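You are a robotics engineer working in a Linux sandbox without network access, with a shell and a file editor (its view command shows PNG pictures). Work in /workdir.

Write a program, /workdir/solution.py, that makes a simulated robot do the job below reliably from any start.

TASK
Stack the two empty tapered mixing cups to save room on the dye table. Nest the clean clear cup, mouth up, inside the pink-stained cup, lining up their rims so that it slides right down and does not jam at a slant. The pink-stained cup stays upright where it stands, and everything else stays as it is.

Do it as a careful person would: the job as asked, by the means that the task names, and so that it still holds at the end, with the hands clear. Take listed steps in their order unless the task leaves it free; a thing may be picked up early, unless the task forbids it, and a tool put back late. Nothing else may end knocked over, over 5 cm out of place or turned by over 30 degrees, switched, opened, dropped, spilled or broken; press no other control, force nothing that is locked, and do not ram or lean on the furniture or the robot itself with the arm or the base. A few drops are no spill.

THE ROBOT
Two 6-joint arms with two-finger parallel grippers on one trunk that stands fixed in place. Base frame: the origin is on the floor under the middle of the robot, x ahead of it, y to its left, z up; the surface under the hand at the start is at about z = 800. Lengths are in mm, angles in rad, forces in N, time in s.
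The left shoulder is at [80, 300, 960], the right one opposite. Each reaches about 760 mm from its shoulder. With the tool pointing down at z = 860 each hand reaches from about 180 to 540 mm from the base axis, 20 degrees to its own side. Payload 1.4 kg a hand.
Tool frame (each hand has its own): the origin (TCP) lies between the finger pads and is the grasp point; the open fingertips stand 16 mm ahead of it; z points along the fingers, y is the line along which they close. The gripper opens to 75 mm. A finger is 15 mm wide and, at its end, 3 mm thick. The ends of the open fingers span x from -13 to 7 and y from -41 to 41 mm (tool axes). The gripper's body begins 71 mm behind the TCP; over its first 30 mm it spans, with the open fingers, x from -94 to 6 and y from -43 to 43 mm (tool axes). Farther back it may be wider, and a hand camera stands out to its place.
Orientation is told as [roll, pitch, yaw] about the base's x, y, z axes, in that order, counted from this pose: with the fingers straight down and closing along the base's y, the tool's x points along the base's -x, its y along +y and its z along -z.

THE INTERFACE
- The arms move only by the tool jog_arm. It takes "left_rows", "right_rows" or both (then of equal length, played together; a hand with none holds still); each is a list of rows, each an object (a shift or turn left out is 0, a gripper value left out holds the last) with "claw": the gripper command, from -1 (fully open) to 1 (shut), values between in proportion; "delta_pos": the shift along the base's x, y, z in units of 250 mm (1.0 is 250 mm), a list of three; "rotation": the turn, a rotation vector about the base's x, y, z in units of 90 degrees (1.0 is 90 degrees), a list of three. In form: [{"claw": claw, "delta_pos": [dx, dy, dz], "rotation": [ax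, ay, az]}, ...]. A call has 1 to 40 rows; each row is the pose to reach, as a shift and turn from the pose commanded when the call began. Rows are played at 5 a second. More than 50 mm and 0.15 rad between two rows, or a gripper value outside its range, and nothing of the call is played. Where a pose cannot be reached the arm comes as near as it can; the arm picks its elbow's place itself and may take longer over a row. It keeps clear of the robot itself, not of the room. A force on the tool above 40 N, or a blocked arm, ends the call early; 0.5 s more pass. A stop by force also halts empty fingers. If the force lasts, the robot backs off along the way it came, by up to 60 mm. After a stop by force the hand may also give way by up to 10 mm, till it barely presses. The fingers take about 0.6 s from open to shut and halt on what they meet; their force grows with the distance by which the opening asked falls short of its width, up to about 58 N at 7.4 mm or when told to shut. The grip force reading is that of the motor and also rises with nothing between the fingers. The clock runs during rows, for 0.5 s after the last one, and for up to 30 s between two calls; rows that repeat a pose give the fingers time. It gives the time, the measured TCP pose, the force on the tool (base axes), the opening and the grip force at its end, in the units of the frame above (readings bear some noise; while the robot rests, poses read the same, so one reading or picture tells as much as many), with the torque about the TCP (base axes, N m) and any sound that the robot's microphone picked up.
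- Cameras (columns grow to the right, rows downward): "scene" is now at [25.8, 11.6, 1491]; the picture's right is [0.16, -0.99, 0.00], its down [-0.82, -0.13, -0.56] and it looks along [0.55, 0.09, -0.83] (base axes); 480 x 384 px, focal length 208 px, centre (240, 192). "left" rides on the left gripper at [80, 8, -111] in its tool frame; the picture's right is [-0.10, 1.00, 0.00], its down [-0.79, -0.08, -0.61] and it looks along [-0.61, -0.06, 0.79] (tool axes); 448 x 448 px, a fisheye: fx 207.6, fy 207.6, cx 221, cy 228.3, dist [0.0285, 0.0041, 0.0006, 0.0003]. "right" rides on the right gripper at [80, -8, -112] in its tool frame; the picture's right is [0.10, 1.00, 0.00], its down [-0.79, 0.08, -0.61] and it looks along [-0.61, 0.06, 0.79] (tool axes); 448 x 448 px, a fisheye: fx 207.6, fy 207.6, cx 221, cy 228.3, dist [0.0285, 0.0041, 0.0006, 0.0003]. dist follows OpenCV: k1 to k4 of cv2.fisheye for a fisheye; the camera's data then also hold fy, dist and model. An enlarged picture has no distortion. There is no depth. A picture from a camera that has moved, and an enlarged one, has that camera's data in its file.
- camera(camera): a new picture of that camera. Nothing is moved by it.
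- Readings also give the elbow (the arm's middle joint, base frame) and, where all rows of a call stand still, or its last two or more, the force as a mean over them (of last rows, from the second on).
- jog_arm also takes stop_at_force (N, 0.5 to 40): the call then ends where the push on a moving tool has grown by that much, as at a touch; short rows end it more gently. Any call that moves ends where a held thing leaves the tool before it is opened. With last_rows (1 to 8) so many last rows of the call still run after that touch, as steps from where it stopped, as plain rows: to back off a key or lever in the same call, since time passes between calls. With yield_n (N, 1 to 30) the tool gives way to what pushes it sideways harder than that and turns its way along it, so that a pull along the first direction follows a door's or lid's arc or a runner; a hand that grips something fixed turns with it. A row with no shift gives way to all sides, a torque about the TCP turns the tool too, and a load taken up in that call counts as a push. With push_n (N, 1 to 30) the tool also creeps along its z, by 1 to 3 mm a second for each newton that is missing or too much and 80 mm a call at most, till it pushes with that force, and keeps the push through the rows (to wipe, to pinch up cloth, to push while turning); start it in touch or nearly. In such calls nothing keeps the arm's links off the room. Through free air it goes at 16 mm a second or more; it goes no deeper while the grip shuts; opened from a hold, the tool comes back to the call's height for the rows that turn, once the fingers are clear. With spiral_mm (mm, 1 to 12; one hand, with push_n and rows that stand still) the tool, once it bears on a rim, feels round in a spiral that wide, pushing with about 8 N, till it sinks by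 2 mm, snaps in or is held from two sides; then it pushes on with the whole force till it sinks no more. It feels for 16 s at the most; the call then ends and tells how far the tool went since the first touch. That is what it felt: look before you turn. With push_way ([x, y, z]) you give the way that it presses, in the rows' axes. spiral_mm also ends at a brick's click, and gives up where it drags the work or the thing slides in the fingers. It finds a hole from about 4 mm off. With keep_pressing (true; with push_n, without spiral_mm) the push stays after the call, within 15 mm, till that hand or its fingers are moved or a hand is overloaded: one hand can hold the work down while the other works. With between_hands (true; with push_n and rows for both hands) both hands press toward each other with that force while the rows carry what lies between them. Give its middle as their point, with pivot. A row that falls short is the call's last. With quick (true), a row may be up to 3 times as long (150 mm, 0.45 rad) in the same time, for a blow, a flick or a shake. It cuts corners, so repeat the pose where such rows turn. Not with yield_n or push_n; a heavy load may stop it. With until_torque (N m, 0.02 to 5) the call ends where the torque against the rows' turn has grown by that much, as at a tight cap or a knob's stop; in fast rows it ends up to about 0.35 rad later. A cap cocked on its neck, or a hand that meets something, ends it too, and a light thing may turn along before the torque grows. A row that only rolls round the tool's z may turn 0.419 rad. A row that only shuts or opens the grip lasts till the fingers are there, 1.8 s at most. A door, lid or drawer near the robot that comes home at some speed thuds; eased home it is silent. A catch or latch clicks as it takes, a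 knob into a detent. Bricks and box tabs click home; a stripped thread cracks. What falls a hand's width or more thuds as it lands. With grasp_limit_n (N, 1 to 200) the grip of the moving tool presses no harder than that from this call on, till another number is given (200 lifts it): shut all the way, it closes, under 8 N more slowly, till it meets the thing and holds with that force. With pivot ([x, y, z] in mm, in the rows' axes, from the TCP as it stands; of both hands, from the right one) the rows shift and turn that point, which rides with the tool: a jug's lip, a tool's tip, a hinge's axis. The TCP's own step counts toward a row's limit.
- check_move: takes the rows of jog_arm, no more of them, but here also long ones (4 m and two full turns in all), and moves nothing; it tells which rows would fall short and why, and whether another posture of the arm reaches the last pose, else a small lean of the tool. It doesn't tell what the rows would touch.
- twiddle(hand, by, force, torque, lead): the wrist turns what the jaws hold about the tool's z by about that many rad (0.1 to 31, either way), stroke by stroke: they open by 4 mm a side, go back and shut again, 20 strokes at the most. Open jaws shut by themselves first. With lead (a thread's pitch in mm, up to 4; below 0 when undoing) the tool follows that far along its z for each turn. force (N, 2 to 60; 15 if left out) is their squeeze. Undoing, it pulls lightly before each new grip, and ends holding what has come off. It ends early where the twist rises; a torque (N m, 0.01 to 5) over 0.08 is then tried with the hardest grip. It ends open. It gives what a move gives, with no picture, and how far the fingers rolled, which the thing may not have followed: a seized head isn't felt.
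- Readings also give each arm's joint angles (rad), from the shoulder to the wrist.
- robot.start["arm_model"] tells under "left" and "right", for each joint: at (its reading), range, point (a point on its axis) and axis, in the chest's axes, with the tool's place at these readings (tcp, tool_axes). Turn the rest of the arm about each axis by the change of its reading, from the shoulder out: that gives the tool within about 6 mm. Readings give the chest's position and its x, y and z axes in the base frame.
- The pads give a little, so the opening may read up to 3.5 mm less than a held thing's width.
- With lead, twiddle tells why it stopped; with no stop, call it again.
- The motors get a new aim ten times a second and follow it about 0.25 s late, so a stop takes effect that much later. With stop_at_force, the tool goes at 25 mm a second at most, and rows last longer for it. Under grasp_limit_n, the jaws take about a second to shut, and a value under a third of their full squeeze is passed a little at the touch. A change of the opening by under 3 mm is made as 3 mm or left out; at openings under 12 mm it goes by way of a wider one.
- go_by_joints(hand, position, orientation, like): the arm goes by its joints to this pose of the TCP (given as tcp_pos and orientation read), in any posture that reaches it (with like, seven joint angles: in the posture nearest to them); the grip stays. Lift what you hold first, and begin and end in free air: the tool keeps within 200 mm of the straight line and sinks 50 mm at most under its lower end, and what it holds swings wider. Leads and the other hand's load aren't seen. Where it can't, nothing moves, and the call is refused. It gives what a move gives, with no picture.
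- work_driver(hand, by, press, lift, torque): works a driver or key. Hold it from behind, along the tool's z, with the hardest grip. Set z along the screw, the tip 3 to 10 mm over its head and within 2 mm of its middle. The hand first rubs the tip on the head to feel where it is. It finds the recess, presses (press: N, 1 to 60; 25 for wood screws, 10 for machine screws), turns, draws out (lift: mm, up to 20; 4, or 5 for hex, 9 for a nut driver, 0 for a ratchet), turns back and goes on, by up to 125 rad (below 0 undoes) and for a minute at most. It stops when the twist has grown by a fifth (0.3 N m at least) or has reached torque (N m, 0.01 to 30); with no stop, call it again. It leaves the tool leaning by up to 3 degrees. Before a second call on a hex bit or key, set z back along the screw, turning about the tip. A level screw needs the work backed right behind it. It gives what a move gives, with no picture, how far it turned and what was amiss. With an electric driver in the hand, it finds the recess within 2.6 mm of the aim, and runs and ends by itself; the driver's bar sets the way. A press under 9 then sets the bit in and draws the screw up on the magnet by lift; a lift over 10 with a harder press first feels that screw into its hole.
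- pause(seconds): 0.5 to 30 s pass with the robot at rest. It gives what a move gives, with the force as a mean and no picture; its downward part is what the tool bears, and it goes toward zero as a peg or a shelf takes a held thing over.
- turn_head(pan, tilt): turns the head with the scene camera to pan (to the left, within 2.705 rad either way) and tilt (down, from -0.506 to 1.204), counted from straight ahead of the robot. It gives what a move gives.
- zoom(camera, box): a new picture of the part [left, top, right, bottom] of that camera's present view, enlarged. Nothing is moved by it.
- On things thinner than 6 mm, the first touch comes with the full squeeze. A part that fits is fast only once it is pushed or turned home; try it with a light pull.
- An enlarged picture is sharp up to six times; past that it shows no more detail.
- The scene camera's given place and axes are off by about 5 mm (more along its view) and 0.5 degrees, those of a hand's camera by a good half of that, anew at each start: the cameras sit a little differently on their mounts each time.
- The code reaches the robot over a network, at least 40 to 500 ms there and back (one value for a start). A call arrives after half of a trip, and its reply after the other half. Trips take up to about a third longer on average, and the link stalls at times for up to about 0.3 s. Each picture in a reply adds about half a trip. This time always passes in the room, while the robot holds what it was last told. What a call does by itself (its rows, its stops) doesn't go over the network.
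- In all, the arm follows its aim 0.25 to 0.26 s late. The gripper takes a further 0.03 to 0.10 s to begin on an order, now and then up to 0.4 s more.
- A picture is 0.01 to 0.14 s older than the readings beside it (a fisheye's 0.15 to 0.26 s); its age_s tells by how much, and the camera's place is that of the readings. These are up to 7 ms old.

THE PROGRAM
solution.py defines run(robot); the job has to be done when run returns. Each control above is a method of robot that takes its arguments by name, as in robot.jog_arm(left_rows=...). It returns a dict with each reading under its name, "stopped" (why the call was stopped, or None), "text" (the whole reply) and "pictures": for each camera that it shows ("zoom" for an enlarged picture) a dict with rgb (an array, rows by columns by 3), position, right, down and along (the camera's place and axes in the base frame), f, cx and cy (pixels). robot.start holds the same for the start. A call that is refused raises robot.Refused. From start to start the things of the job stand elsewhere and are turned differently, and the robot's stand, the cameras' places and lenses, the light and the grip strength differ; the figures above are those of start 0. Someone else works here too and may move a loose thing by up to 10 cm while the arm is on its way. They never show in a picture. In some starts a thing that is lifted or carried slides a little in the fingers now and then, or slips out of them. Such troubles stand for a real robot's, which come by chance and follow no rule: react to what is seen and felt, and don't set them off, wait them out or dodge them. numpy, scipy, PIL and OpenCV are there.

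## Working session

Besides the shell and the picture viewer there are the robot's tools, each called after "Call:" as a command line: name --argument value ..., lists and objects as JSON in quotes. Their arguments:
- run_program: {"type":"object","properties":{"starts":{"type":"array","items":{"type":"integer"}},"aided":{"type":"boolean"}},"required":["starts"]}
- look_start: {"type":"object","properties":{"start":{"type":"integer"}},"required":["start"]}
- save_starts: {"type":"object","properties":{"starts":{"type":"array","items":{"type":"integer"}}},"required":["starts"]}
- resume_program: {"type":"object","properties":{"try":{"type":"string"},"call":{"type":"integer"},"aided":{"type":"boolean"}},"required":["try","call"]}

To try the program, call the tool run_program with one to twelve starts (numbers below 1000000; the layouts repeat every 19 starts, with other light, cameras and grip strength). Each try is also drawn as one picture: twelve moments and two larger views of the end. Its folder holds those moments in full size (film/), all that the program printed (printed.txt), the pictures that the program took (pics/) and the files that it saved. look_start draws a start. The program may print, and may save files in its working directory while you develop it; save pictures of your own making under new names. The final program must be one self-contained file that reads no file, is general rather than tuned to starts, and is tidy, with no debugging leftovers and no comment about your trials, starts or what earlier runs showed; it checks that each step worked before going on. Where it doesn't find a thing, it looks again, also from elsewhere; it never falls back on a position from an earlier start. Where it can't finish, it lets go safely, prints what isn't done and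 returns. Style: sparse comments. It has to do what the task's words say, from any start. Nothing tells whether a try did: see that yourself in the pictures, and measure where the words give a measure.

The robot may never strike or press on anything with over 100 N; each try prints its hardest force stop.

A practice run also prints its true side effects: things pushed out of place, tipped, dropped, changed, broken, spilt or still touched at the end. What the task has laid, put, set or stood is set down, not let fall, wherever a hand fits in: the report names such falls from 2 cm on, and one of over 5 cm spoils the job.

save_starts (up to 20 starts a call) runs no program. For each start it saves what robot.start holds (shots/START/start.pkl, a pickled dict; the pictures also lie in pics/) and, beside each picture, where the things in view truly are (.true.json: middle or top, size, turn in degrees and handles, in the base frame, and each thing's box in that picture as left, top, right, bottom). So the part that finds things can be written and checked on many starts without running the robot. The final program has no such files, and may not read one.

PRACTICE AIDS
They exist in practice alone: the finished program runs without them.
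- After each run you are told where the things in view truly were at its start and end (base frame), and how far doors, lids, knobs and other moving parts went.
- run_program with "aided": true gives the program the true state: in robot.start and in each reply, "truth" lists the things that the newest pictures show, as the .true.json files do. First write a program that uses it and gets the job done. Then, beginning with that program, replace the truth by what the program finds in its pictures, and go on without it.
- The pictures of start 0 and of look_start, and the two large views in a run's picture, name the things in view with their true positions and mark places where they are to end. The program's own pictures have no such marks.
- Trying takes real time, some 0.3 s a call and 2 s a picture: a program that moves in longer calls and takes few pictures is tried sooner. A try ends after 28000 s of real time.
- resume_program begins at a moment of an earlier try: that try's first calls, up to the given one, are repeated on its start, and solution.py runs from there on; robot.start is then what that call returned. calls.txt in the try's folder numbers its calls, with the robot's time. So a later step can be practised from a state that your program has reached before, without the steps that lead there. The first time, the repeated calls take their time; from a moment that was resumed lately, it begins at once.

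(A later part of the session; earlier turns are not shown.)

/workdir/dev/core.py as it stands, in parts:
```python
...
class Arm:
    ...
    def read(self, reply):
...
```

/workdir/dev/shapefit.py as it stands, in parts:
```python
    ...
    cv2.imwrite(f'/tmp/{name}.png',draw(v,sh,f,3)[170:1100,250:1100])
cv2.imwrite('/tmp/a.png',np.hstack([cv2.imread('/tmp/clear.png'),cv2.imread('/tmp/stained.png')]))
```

Call:
run_program --starts '[0,12]' --aided true

```text
start 0: the program ran to its end; ended at 100 s after 67 calls; force stops 0; side effects: none; picture: runs/009_start0/film.png
truly, at the start (base frame, mm): clear mixing cup middle [587.0, -89.0, 840.0], turned -42.0 degrees; stained mixing cup middle [652.0, 102.0, 841.0], turned 152.0 degrees; jar lid middle [401.0, -250.0, 888.0], turned -90.0 degrees; white cotton square middle [464.0, 282.0, 801.0], its own corners [[330.0, 403.0, 802.0], [338.0, 166.0, 801.0], [581.0, 169.0, 801.0], [574.0, 406.0, 802.0]], 100% lying open; lemon yellow dye jar middle [401.0, -250.0, 846.0], turned -90.0 degrees; jar lid middle [449.0, -317.0, 888.0], turned -90.0 degrees; turquoise dye jar middle [449.0, -317.0, 846.0], turned -90.0 degrees; jar lid middle [427.0, -168.0, 888.0], turned -90.0 degrees; fuchsia dye jar middle [427.0, -168.0, 846.0], turned -90.0 degrees; round dye tub middle [446.0, -451.0, 846.0], turned -80.0 degrees; pink cloth bundle middle [446.0, -452.0, 834.0]; fuchsia dye bottle middle [556.0, -286.0, 885.0], turned -90.0 degrees; yellow dye bottle middle [552.0, -217.0, 885.0], turned -90.0 degrees; nozzle cap middle [556.0, -286.0, 982.0], turned -90.0 degrees; nozzle cap middle [552.0, -217.0, 982.0], turned -90.0 degrees; turquoise dye bottle middle [610.0, -245.0, 885.0],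 turned -90.0 degrees
truly, at the end (base frame, mm): clear mixing cup middle [652.0, 103.0, 848.0], turned -28.0 degrees; stained mixing cup middle [652.0, 103.0, 841.0], turned 151.0 degrees; jar lid middle [401.0, -250.0, 888.0], turned -90.0 degrees; lemon yellow dye jar middle [401.0, -250.0, 846.0], turned -90.0 degrees; jar lid middle [449.0, -317.0, 888.0], turned -90.0 degrees; turquoise dye jar middle [449.0, -317.0, 846.0], turned -90.0 degrees; jar lid middle [427.0, -168.0, 888.0], turned -90.0 degrees; fuchsia dye jar middle [427.0, -168.0, 846.0], turned -90.0 degrees; round dye tub middle [446.0, -451.0, 846.0], turned -80.0 degrees; pink cloth bundle middle [446.0, -452.0, 834.0]; white cotton square middle [464.0, 282.0, 801.0], its own corners [[330.0, 403.0, 802.0], [338.0, 166.0, 801.0], [581.0, 169.0, 801.0], [574.0, 406.0, 802.0]], 100% lying open; fuchsia dye bottle middle [556.0, -286.0, 885.0], turned -90.0 degrees; yellow dye bottle middle [552.0, -217.0, 885.0], turned -90.0 degrees; nozzle cap middle [556.0, -286.0, 982.0], turned -90.0 degrees; nozzle cap middle [552.0, -217.0, 982.0], turned -90.0 degrees; turquoise dye bottle middle [610.0, -245.0, 885.0], turned -90.0 degrees
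.6] in tool [13.9 -0.3  6.2] 0.55 [true clear [587.0, -89.0, 840.0] tilt 0 z [800.0, 880.0]]
24 err [-4.4  1.4  0.3] cup [588.7 -89.1 885.2] lean [0.6 1.9] in tool [21.5  0.7  8.6] 0.63 [true clear [588.0, -87.0, 840.0] tilt 0 z [800.0, 880.0]]
0 err [ 1.7  0.7 -0.6] cup [588.  -88.6 886.1] lean [0.2 2.2] in tool [-7.2 -0.7  1.3] 0.65 [true clear [588.0, -87.0, 840.0] tilt 0 z [800.0, 880.0]]
  held [585.  -85.1 880.5] in tool [-7.4 -0.5  1.8] [ 0.1 -0.5 -0.1] 0.54 70.7 6.9 [true clear [589.0, -86.0, 840.0] tilt 0 z [800.0, 881.0]]
  held [583.  -82.  906.9] in tool [-7.3 -0.6  1.7] [ 0.  -0.5 -0.1] 0.57 70.7 7.1 [true clear [586.0, -83.0, 866.0] tilt 1 z [826.0, 907.0]]
  held [582.5 -82.  939.2] in tool [-8.6 -0.2  3. ] [-0.1 -0.3  0.2] 0.59 70.7 6.5 [true clear [586.0, -83.0, 899.0] tilt 0 z [858.0, 939.0]]
  held [582.9 -81.3 970.2] in tool [-7.2 -0.8  1.4] [ 0.1 -0.6 -0.2] 0.56 70.7 6.8 [true clear [586.0, -83.0, 930.0] tilt 0 z [889.0, 970.0]]
  held [636.6 102.1 971. ] in tool [-7.3 -0.4  1.4] [ 0.2 -0.4 -0.4] 0.55 71.1 6.9 [true clear [639.0, 100.0, 933.0] tilt 1 z [892.0, 974.0]]
  goal [654.3 104.  884.8] [-3.   3.7] 0.45 gap [-13.6  -3.7  92.1] [true stained [652.0, 102.0, 841.0] tilt 0 z [800.0, 883.0]]
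  held [649.6 106.6 975.3] in tool [-8.5 -0.1  0.9] [ 0.  -0.2 -0.1] 0.54 69.7 7.5 [true clear [652.0, 107.0, 937.0] tilt 1 z [896.0, 978.0]]
  goal [654.  102.  884.2] [-1.9  4.2] 0.45 gap [-0.1  2.9 98.4] [true stained [652.0, 102.0, 841.0] tilt 0 z [800.0, 883.0]]
  held [649.9 103.3 939.2] in tool [-9.2 -0.8  3. ] [ 0.6  0.1 -1.3] 0.59 69.7 7.9 [true clear [652.0, 104.0, 902.0] tilt 2 z [860.0, 943.0]]
  goal [656.6  99.7 883.3] [-1.2  2. ] 0.53 gap [-0.6  0.7 62.9] [true stained [652.0, 102.0, 841.0] tilt 0 z [800.0, 883.0]]
  held [650.3 102.  907.2] in tool [-6.2 -0.3 -0.3] [ 1.  -0.3 -1.9] 0.54 69.7 7.5 [true clear [653.0, 103.0, 868.0] tilt 2 z [827.0, 910.0]]
  goal [650.7 100.4 888. ] [-3.3  2.7] 0.55 gap [ 1.8  0.4 24.9] [true stained [652.0, 102.0, 841.0] tilt 0 z [800.0, 883.0]]
  held [648.5 101.9 901. ] in tool [-7.  -0.1  0.6] [ 0.9 -0.2 -1.7] 0.6 69.7 7.5 [true clear [651.0, 103.0, 864.0] tilt 2 z [822.0, 905.0]]
[true stained [652.0, 102.0, 841.0] tilt 0 z [800.0, 883.0]]
  held [648.5 101.8 901. ] in tool [5.6 0.  7.4] [-0.2 -0.2  0.5] 0.51 75.1 0.1 [true clear [652.0, 103.0, 848.0] tilt 0 z [808.0, 888.0]]
[true clear [652.0, 103.0, 848.0] tilt 0 z [808.0, 889.0]] [true stained [652.0, 103.0, 841.0] tilt 0 z [800.0, 883.0]]

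start 12: the program ran to its end; ended at 99 s after 69 calls; force stops 0; side effects: none; picture: runs/009_start12/film.png
truly, at the start (base frame, mm): clear mixing cup middle [640.0, -21.0, 840.0], turned 90.0 degrees; stained mixing cup middle [717.0, 127.0, 841.0], turned -98.0 degrees; jar lid middle [499.0, -267.0, 888.0], turned -90.0 degrees; jar lid middle [451.0, -200.0, 888.0], turned -90.0 degrees; turquoise dye jar middle [499.0, -267.0, 846.0], turned -90.0 degrees; lemon yellow dye jar middle [451.0, -200.0, 846.0], turned -90.0 degrees; white cotton square middle [514.0, 332.0, 801.0], its own corners [[380.0, 453.0, 802.0], [388.0, 216.0, 801.0], [631.0, 219.0, 801.0], [624.0, 456.0, 802.0]], 100% lying open; round dye tub middle [496.0, -401.0, 846.0], turned -80.0 degrees; pink cloth bundle middle [496.0, -402.0, 834.0]; jar lid middle [477.0, -118.0, 888.0], turned -90.0 degrees; fuchsia dye jar middle [477.0, -118.0, 846.0], turned -90.0 degrees; fuchsia dye bottle middle [606.0, -236.0, 885.0], turned -90.0 degrees; nozzle cap middle [606.0, -236.0, 982.0], turned -90.0 degrees; yellow dye bottle middle [602.0, -167.0, 885.0], turned -90.0 degrees; nozzle cap middle [602.0, -167.0, 982.0], turned -90.0 degrees; red nozzle tip middle [602.0, -167.0, 1003.0], turned -90.0 degrees
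truly, at the end (base frame, mm): clear mixing cup middle [726.0, 122.0, 849.0], turned 105.0 degrees; stained mixing cup middle [726.0, 122.0, 841.0], turned -101.0 degrees; jar lid middle [499.0, -267.0, 888.0], turned -90.0 degrees; jar lid middle [451.0, -200.0, 888.0], turned -90.0 degrees; turquoise dye jar middle [499.0, -267.0, 846.0], turned -90.0 degrees; lemon yellow dye jar middle [451.0, -200.0, 846.0], turned -90.0 degrees; round dye tub middle [496.0, -401.0, 846.0], turned -80.0 degrees; pink cloth bundle middle [496.0, -402.0, 834.0]; jar lid middle [477.0, -118.0, 888.0], turned -90.0 degrees; fuchsia dye jar middle [477.0, -118.0, 846.0], turned -90.0 degrees; fuchsia dye bottle middle [606.0, -236.0, 885.0], turned -90.0 degrees; nozzle cap middle [606.0, -236.0, 982.0], turned -90.0 degrees; yellow dye bottle middle [602.0, -167.0, 885.0], turned -90.0 degrees; white cotton square middle [514.0, 332.0, 801.0], its own corners [[380.0, 453.0, 802.0], [388.0, 216.0, 801.0], [631.0, 219.0, 801.0], [624.0, 456.0, 802.0]], 100% lying open; nozzle cap middle [602.0, -167.0, 982.0], turned -90.0 degrees; red nozzle tip middle [602.0, -167.0, 1003.0], turned -90.0 degrees
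in tool [21.1  0.8  5.2] 0.57 [true clear [640.0, -21.0, 840.0] tilt 0 z [800.0, 880.0]]
24 err [ 2.3 -1.3 -0.7] cup [646.9 -19.5 873.1] lean [ 1.7 -3.6] in tool [14.8 -0.9  7.1] 0.66 [true clear [640.0, -21.0, 840.0] tilt 0 z [800.0, 880.0]]
0 err [0.3 0.1 0.6] cup [646.5 -19.9 871.9] lean [ 0.2 -3. ] in tool [-4.2 -0.6  1.7] 0.71 [true clear [640.0, -21.0, 840.0] tilt 0 z [800.0, 880.0]]
  held [644.1 -17.7 869.4] in tool [-4.4 -0.1  2.2] [ 0.1 -0.1 -0.1] 0.58 71.5 6.5 [true clear [640.0, -20.0, 840.0] tilt 0 z [800.0, 881.0]]
  held [644.4 -16.1 898.7] in tool [-6.8 -0.8  5.1] [-0.2 -0.   0.3] 0.51 71.5 6.7 [true clear [640.0, -21.0, 869.0] tilt 1 z [828.0, 910.0]]
  held [642.9 -15.4 928.9] in tool [-1.5 -0.4  2.1] [ 2.2 -0.4 -3.8] 0.5 71.5 6.8 [true clear [639.0, -20.0, 899.0] tilt 1 z [858.0, 940.0]]
  held [642.6 -14.4 959.6] in tool [-4.2  0.1  1.7] [ 0.1 -0.  -0.3] 0.55 71.5 6.6 [true clear [638.0, -20.0, 930.0] tilt 1 z [889.0, 970.0]]
  held [717.2 129.1 976.1] in tool [-4.2 -0.5  1.5] [ 0.2 -0.4 -0.4] 0.56 71.5 7.2 [true clear [714.0, 123.0, 947.0] tilt 2 z [906.0, 989.0]]
  goal [722.8 132.1 873.4] [ 0.5 -2.7] 0.56 gap [ -2.5  -4.3 105.8] [true stained [717.0, 127.0, 841.0] tilt 0 z [800.0, 883.0]]
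  held [719.7 133.8 966.3] in tool [-4.2 -0.7  1.5] [ 0.2 -0.5 -0.4] 0.55 71.5 6.3 [true clear [717.0, 128.0, 938.0] tilt 2 z [896.0, 980.0]]
  goal [723.  131.8 873.3] [ 0.4 -2.8] 0.56 gap [-0.3  0.5 96.2] [true stained [717.0, 127.0, 841.0] tilt 0 z [800.0, 883.0]]
  held [717.8 132.7 925.8] in tool [-5.2 -0.2  2.9] [ 0.1 -0.3 -0.1] 0.62 71.5 6.6 [true clear [716.0, 130.0, 897.0] tilt 1 z [855.0, 938.0]]
  goal [726.5 128.1 873.5] [ 1.1 -3. ] 0.57 gap [-3.9  3.1 55.7] [true stained [717.0, 127.0, 841.0] tilt 0 z [800.0, 883.0]]
  held [719.8 130.2 899.4] in tool [-4.3 -0.3  1.9] [ 0.2 -0.2 -0.3] 0.59 71.5 7.0 [true clear [718.0, 128.0, 870.0] tilt 2 z [828.0, 912.0]]
  goal [732.7 121.5 875.7] [-1.2 -3.2] 0.48 gap [-9.5  7.6 26.7] [true stained [719.0, 127.0, 841.0] tilt 0 z [800.0, 883.0]]
  held [728.9 123.3 889.3] in tool [-5.2 -0.3  2.9] [-0.  -0.3  0.1] 0.64 71.5 6.2 [true clear [727.0, 122.0, 861.0] tilt 2 z [819.0, 902.0]]
[true stained [727.0, 124.0, 841.0] tilt 0 z [800.0, 883.0]]
  held [729.2 123.  889.5] in tool [10.  -0.6  0.4] [ 0.  -0.8 -0.1] 0.55 75.1 0.1 [true clear [727.0, 122.0, 849.0] tilt 1 z [809.0, 890.0]]
[true clear [726.0, 122.0, 849.0] tilt 1 z [809.0, 890.0]] [true stained [726.0, 122.0, 841.0] tilt 0 z [800.0, 883.0]]
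```

```bash
cd /workdir; for s in 0 12; do head -9 runs/009_start$s/printed.txt | cut -c1-260; done; awk '{print $1,$2,$4}' runs/009_start0/calls.txt | tr '\n' ';'; cat > dev/show.py <<'E'
import pickle,sys,cv2,numpy as np
d=pickle.load(open(sys.argv[1]+'/pics.pkl','rb')); idx=[int(i) for i in sys.argv[4:]]; cols=int(sys.argv[2]); h=int(sys.argv[3])
print([(i,p['call'],p['cam'][0],int(p['pic']['f'])) for i,p in enumerate(d)])
ims=[]
for i in idx:
    im=d[i]['pic']['rgb'][:,:,::-1]
    if im.shape[0]==im.shape[1]: im=im[::-1,::-1]
    im=cv2.resize(im,(h,int(h*im.shape[0]/im.shape[1]))); im=np.pad(im,((0,h-im.shape[0]),(0,0),(0,0))); cv2.putText(im,str(i),(3,16),0,.6,(0,255,255),2); ims.append(im)
while len(ims)%cols: ims.append(np.zeros_like(ims[0]))
if ims: cv2.imwrite('/tmp/a.png',np.vstack([np.hstack(ims[i:i+cols]) for i in range(0,len(ims),cols)]))
E
python3 dev/show.py runs/009_start12 4 448 4 9 11 16 17 21 23 26
```

```text
clear [(array([579.5, -90.8]), np.float64(0.82)), (array([ 420.3, -169.1]), np.float64(0.56)), (array([642.8,  96.2]), np.float64(0.53))] [true clear [587.0, -89.0, 840.0] tilt 0 z [800.0, 880.0]]
stained [(array([643.6,  98.2]), np.float64(0.54)), (array([643.6,  98.2]), np.float64(0.54)), (array([643.7,  98.1]), np.float64(0.53))] [true stained [652.0, 102.0, 841.0] tilt 0 z [800.0, 883.0]]
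clear [579.8 -90.8 799.5] 0.78
stained [642.9  97.8 799.6] 0.62
calib 0.9783285647556769 [ 0.2  4.2 -6.5]
45 err [ 1.1 -1.5 -1.4] cup [597.7 -98.3 883.6] lean [6.2 0.1] in tool [26.   4.  36.4] 0.76 [true clear [587.0, -89.0, 840.0] tilt 0 z [800.0, 880.0]]
24 err [ 5.6  0.7 -0.3] cup [591.3 -93.3 883.9] lean [3.7 0.6] in tool [13.9 -0.3  6.2] 0.55 [true clear [587.0, -89.0, 840.0] tilt 0 z [800.0, 880.0]]
24 err [-4.4  1.4  0.3] cup [588.7 -89.1 885.2] lean [0.6 1.9] in tool [21.5  0.7  8.6] 0.63 [true clear [588.0, -87.0, 840.0] tilt 0 z [800.0, 880.0]]
0 err [ 1.7  0.7 -0.6] cup [588.  -88.6 886.1] lean [0.2 2.2] in tool [-7.2 -0.7  1.3] 0.65 [true clear [588.0, -87.0, 840.0] tilt 0 z [800.0, 880.0]]
clear [(array([643.5, -20.3]), np.float64(0.89)), (array([ 452.2, -197.3]), np.float64(0.61)), (array([721.6, 124.4]), np.float64(0.56))] [true clear [640.0, -21.0, 840.0] tilt 0 z [800.0, 880.0]]
stained [(array([721.3, 126.9]), np.float64(0.57)), (array([721.5, 126.9]), np.float64(0.57)), (array([721.7, 126.8]), np.float64(0.57))] [true stained [717.0, 127.0, 841.0] tilt 0 z [800.0, 883.0]]
clear [643.7 -20.2 799.6] 0.9
stained [722.2 127.  799.8] 0.66
calib 0.9725919887462017 [-4.8  1.2 -2.6]
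45 err [ 2.3 -1.6 -0.4] cup [659.1 -27.6 871.5] lean [ 5.6 -6.5] in tool [37.9  5.7 36.2] 0.7 [true clear [640.0, -21.0, 840.0] tilt 0 z [800.0, 880.0]]
24 err [-0.7  2.3  0.9] cup [653.8 -20.9 870.9] lean [ 4.4 -5.2] in tool [21.1  0.8  5.2] 0.57 [true clear [640.0, -21.0, 840.0] tilt 0 z [800.0, 880.0]]
24 err [ 2.3 -1.3 -0.7] cup [646.9 -19.5 873.1] lean [ 1.7 -3.6] in tool [14.8 -0.9  7.1] 0.66 [true clear [640.0, -21.0, 840.0] tilt 0 z [800.0, 880.0]]
0 err [0.3 0.1 0.6] cup [646.5 -19.9 871.9] lean [ 0.2 -3. ] in tool [-4.2 -0.6  1.7] 0.71 [true clear [640.0, -21.0, 840.0] tilt 0 z [800.0, 880.0]]
1 1.2 turn_head;2 1.4 camera;3 1.6 zoom;4 2.6 zoom;5 2.8 zoom;6 5.3 jog_arm;7 13.2 jog_arm;8 13.5 zoom;9 16.2 jog_arm;10 16.3 zoom;11 19.1 jog_arm;12 20.6 jog_arm;13 22.0 jog_arm;14 23.5 jog_arm;15 25.1 jog_arm;16 25.3 zoom;17 27.2 jog_arm;18 28.9 jog_arm;19 30.5 jog_arm;20 32.2 jog_arm;21 33.6 jog_arm;22 33.8 zoom;23 36.5 jog_arm;24 38.0 jog_arm;25 39.4 jog_arm;26 40.9 jog_arm;27 42.3 jog_arm;28 42.5 zoom;29 45.2 jog_arm;30 45.4 zoom;31 47.9 jog_arm;32 48.1 zoom;33 50.6 jog_arm;34 50.8 zoom;35 53.3 jog_arm;36 53.4 zoom;37 59.8 jog_arm;38 59.9 zoom;39 60.4 zoom;40 63.1 jog_arm;41 64.6 jog_arm;42 66.0 jog_arm;43 67.5 jog_arm;44 67.6 zoom;45 68.1 zoom;46 71.3 jog_arm;47 72.8 jog_arm;48 74.2 jog_arm;49 75.7 jog_arm;50 77.2 jog_arm;51 77.3 zoom;52 77.8 zoom;53 80.8 jog_arm;54 82.2 jog_arm;55 83.7 jog_arm;56 85.1 jog_arm;57 86.6 jog_arm;58 86.7 zoom;59 87.2 zoom;60 89.5 jog_arm;61 89.7 zoom;62 91.7 jog_arm;63 91.8 zoom;64 95.6 jog_arm;65 95.7 zoom;66 99.5 jog_arm;67 99.6 zoom;[(0, 0, 's', 191), (1, 0, 'r', 207), (2, 0, 'l', 207), (3, 2, 's', 191), (4, 3, 'z', 736), (5, 4, 'z', 1145), (6, 5, 'z', 1145), (7, 8, 'z', 249), (8, 13, 'z', 104), (9, 19, 'z', 333), (10, 25, 'z', 395),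 (11, 31, 'z', 410), (12, 33, 'z', 331), (13, 35, 'z', 331), (14, 37, 'z', 331), (15, 39, 'z', 331), (16, 41, 'z', 334), (17, 42, 'z', 163), (18, 45, 'z', 334), (19, 46, 'z', 161), (20, 52, 'z', 334), (21, 53, 'z', 104), (22, 59, 'z', 334), (23, 60, 'z', 257), (24, 63, 'z', 334), (25, 65, 'z', 334), (26, 67, 'z', 158), (27, 69, 'z', 1145)]
```

View /tmp/a.png

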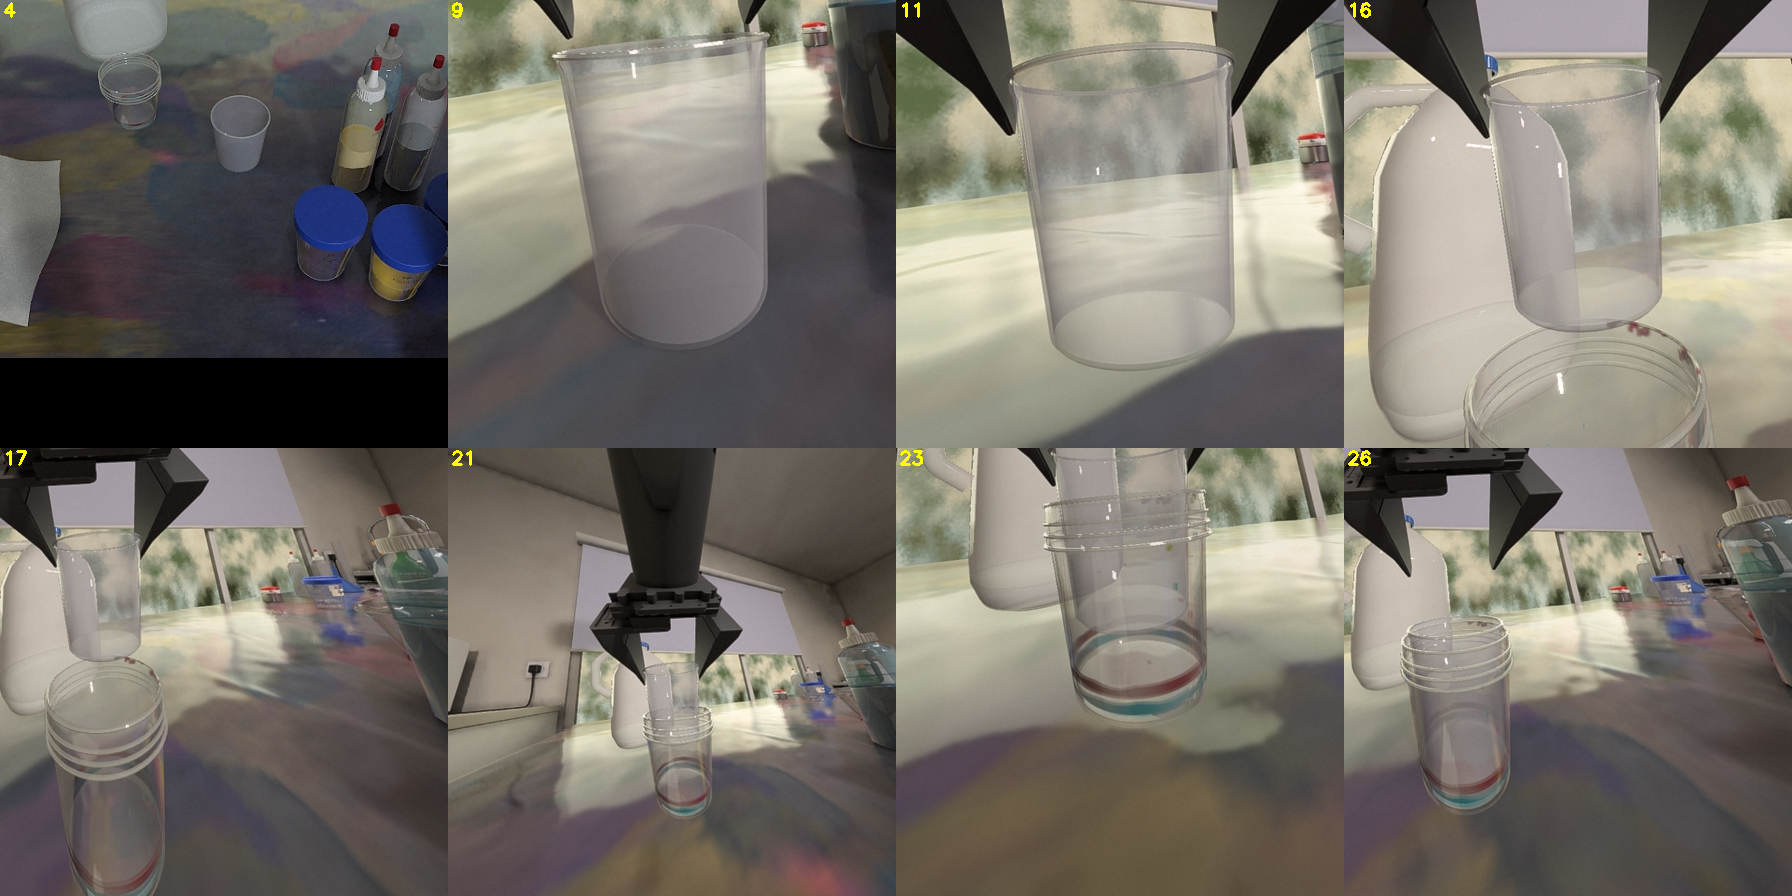

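```bash
cd /workdir; cat > /tmp/p.py <<'E'
exec(open('dev/core.py').read())
import pickle
d=pickle.load(open('runs/009_start12/pics.pkl','rb'))
ims=[d[i]['pic']['rgb'][::-1,::-1,::-1] for i in (10,14,16)]
cv2.imwrite('/tmp/a.png',np.hstack([cv2.resize(im[20:400,70:350],None,fx=2.4,fy=2.4,interpolation=cv2.INTER_CUBIC) for im in ims]))
E
python3 /tmp/p.py
```

```text
(no output)
```

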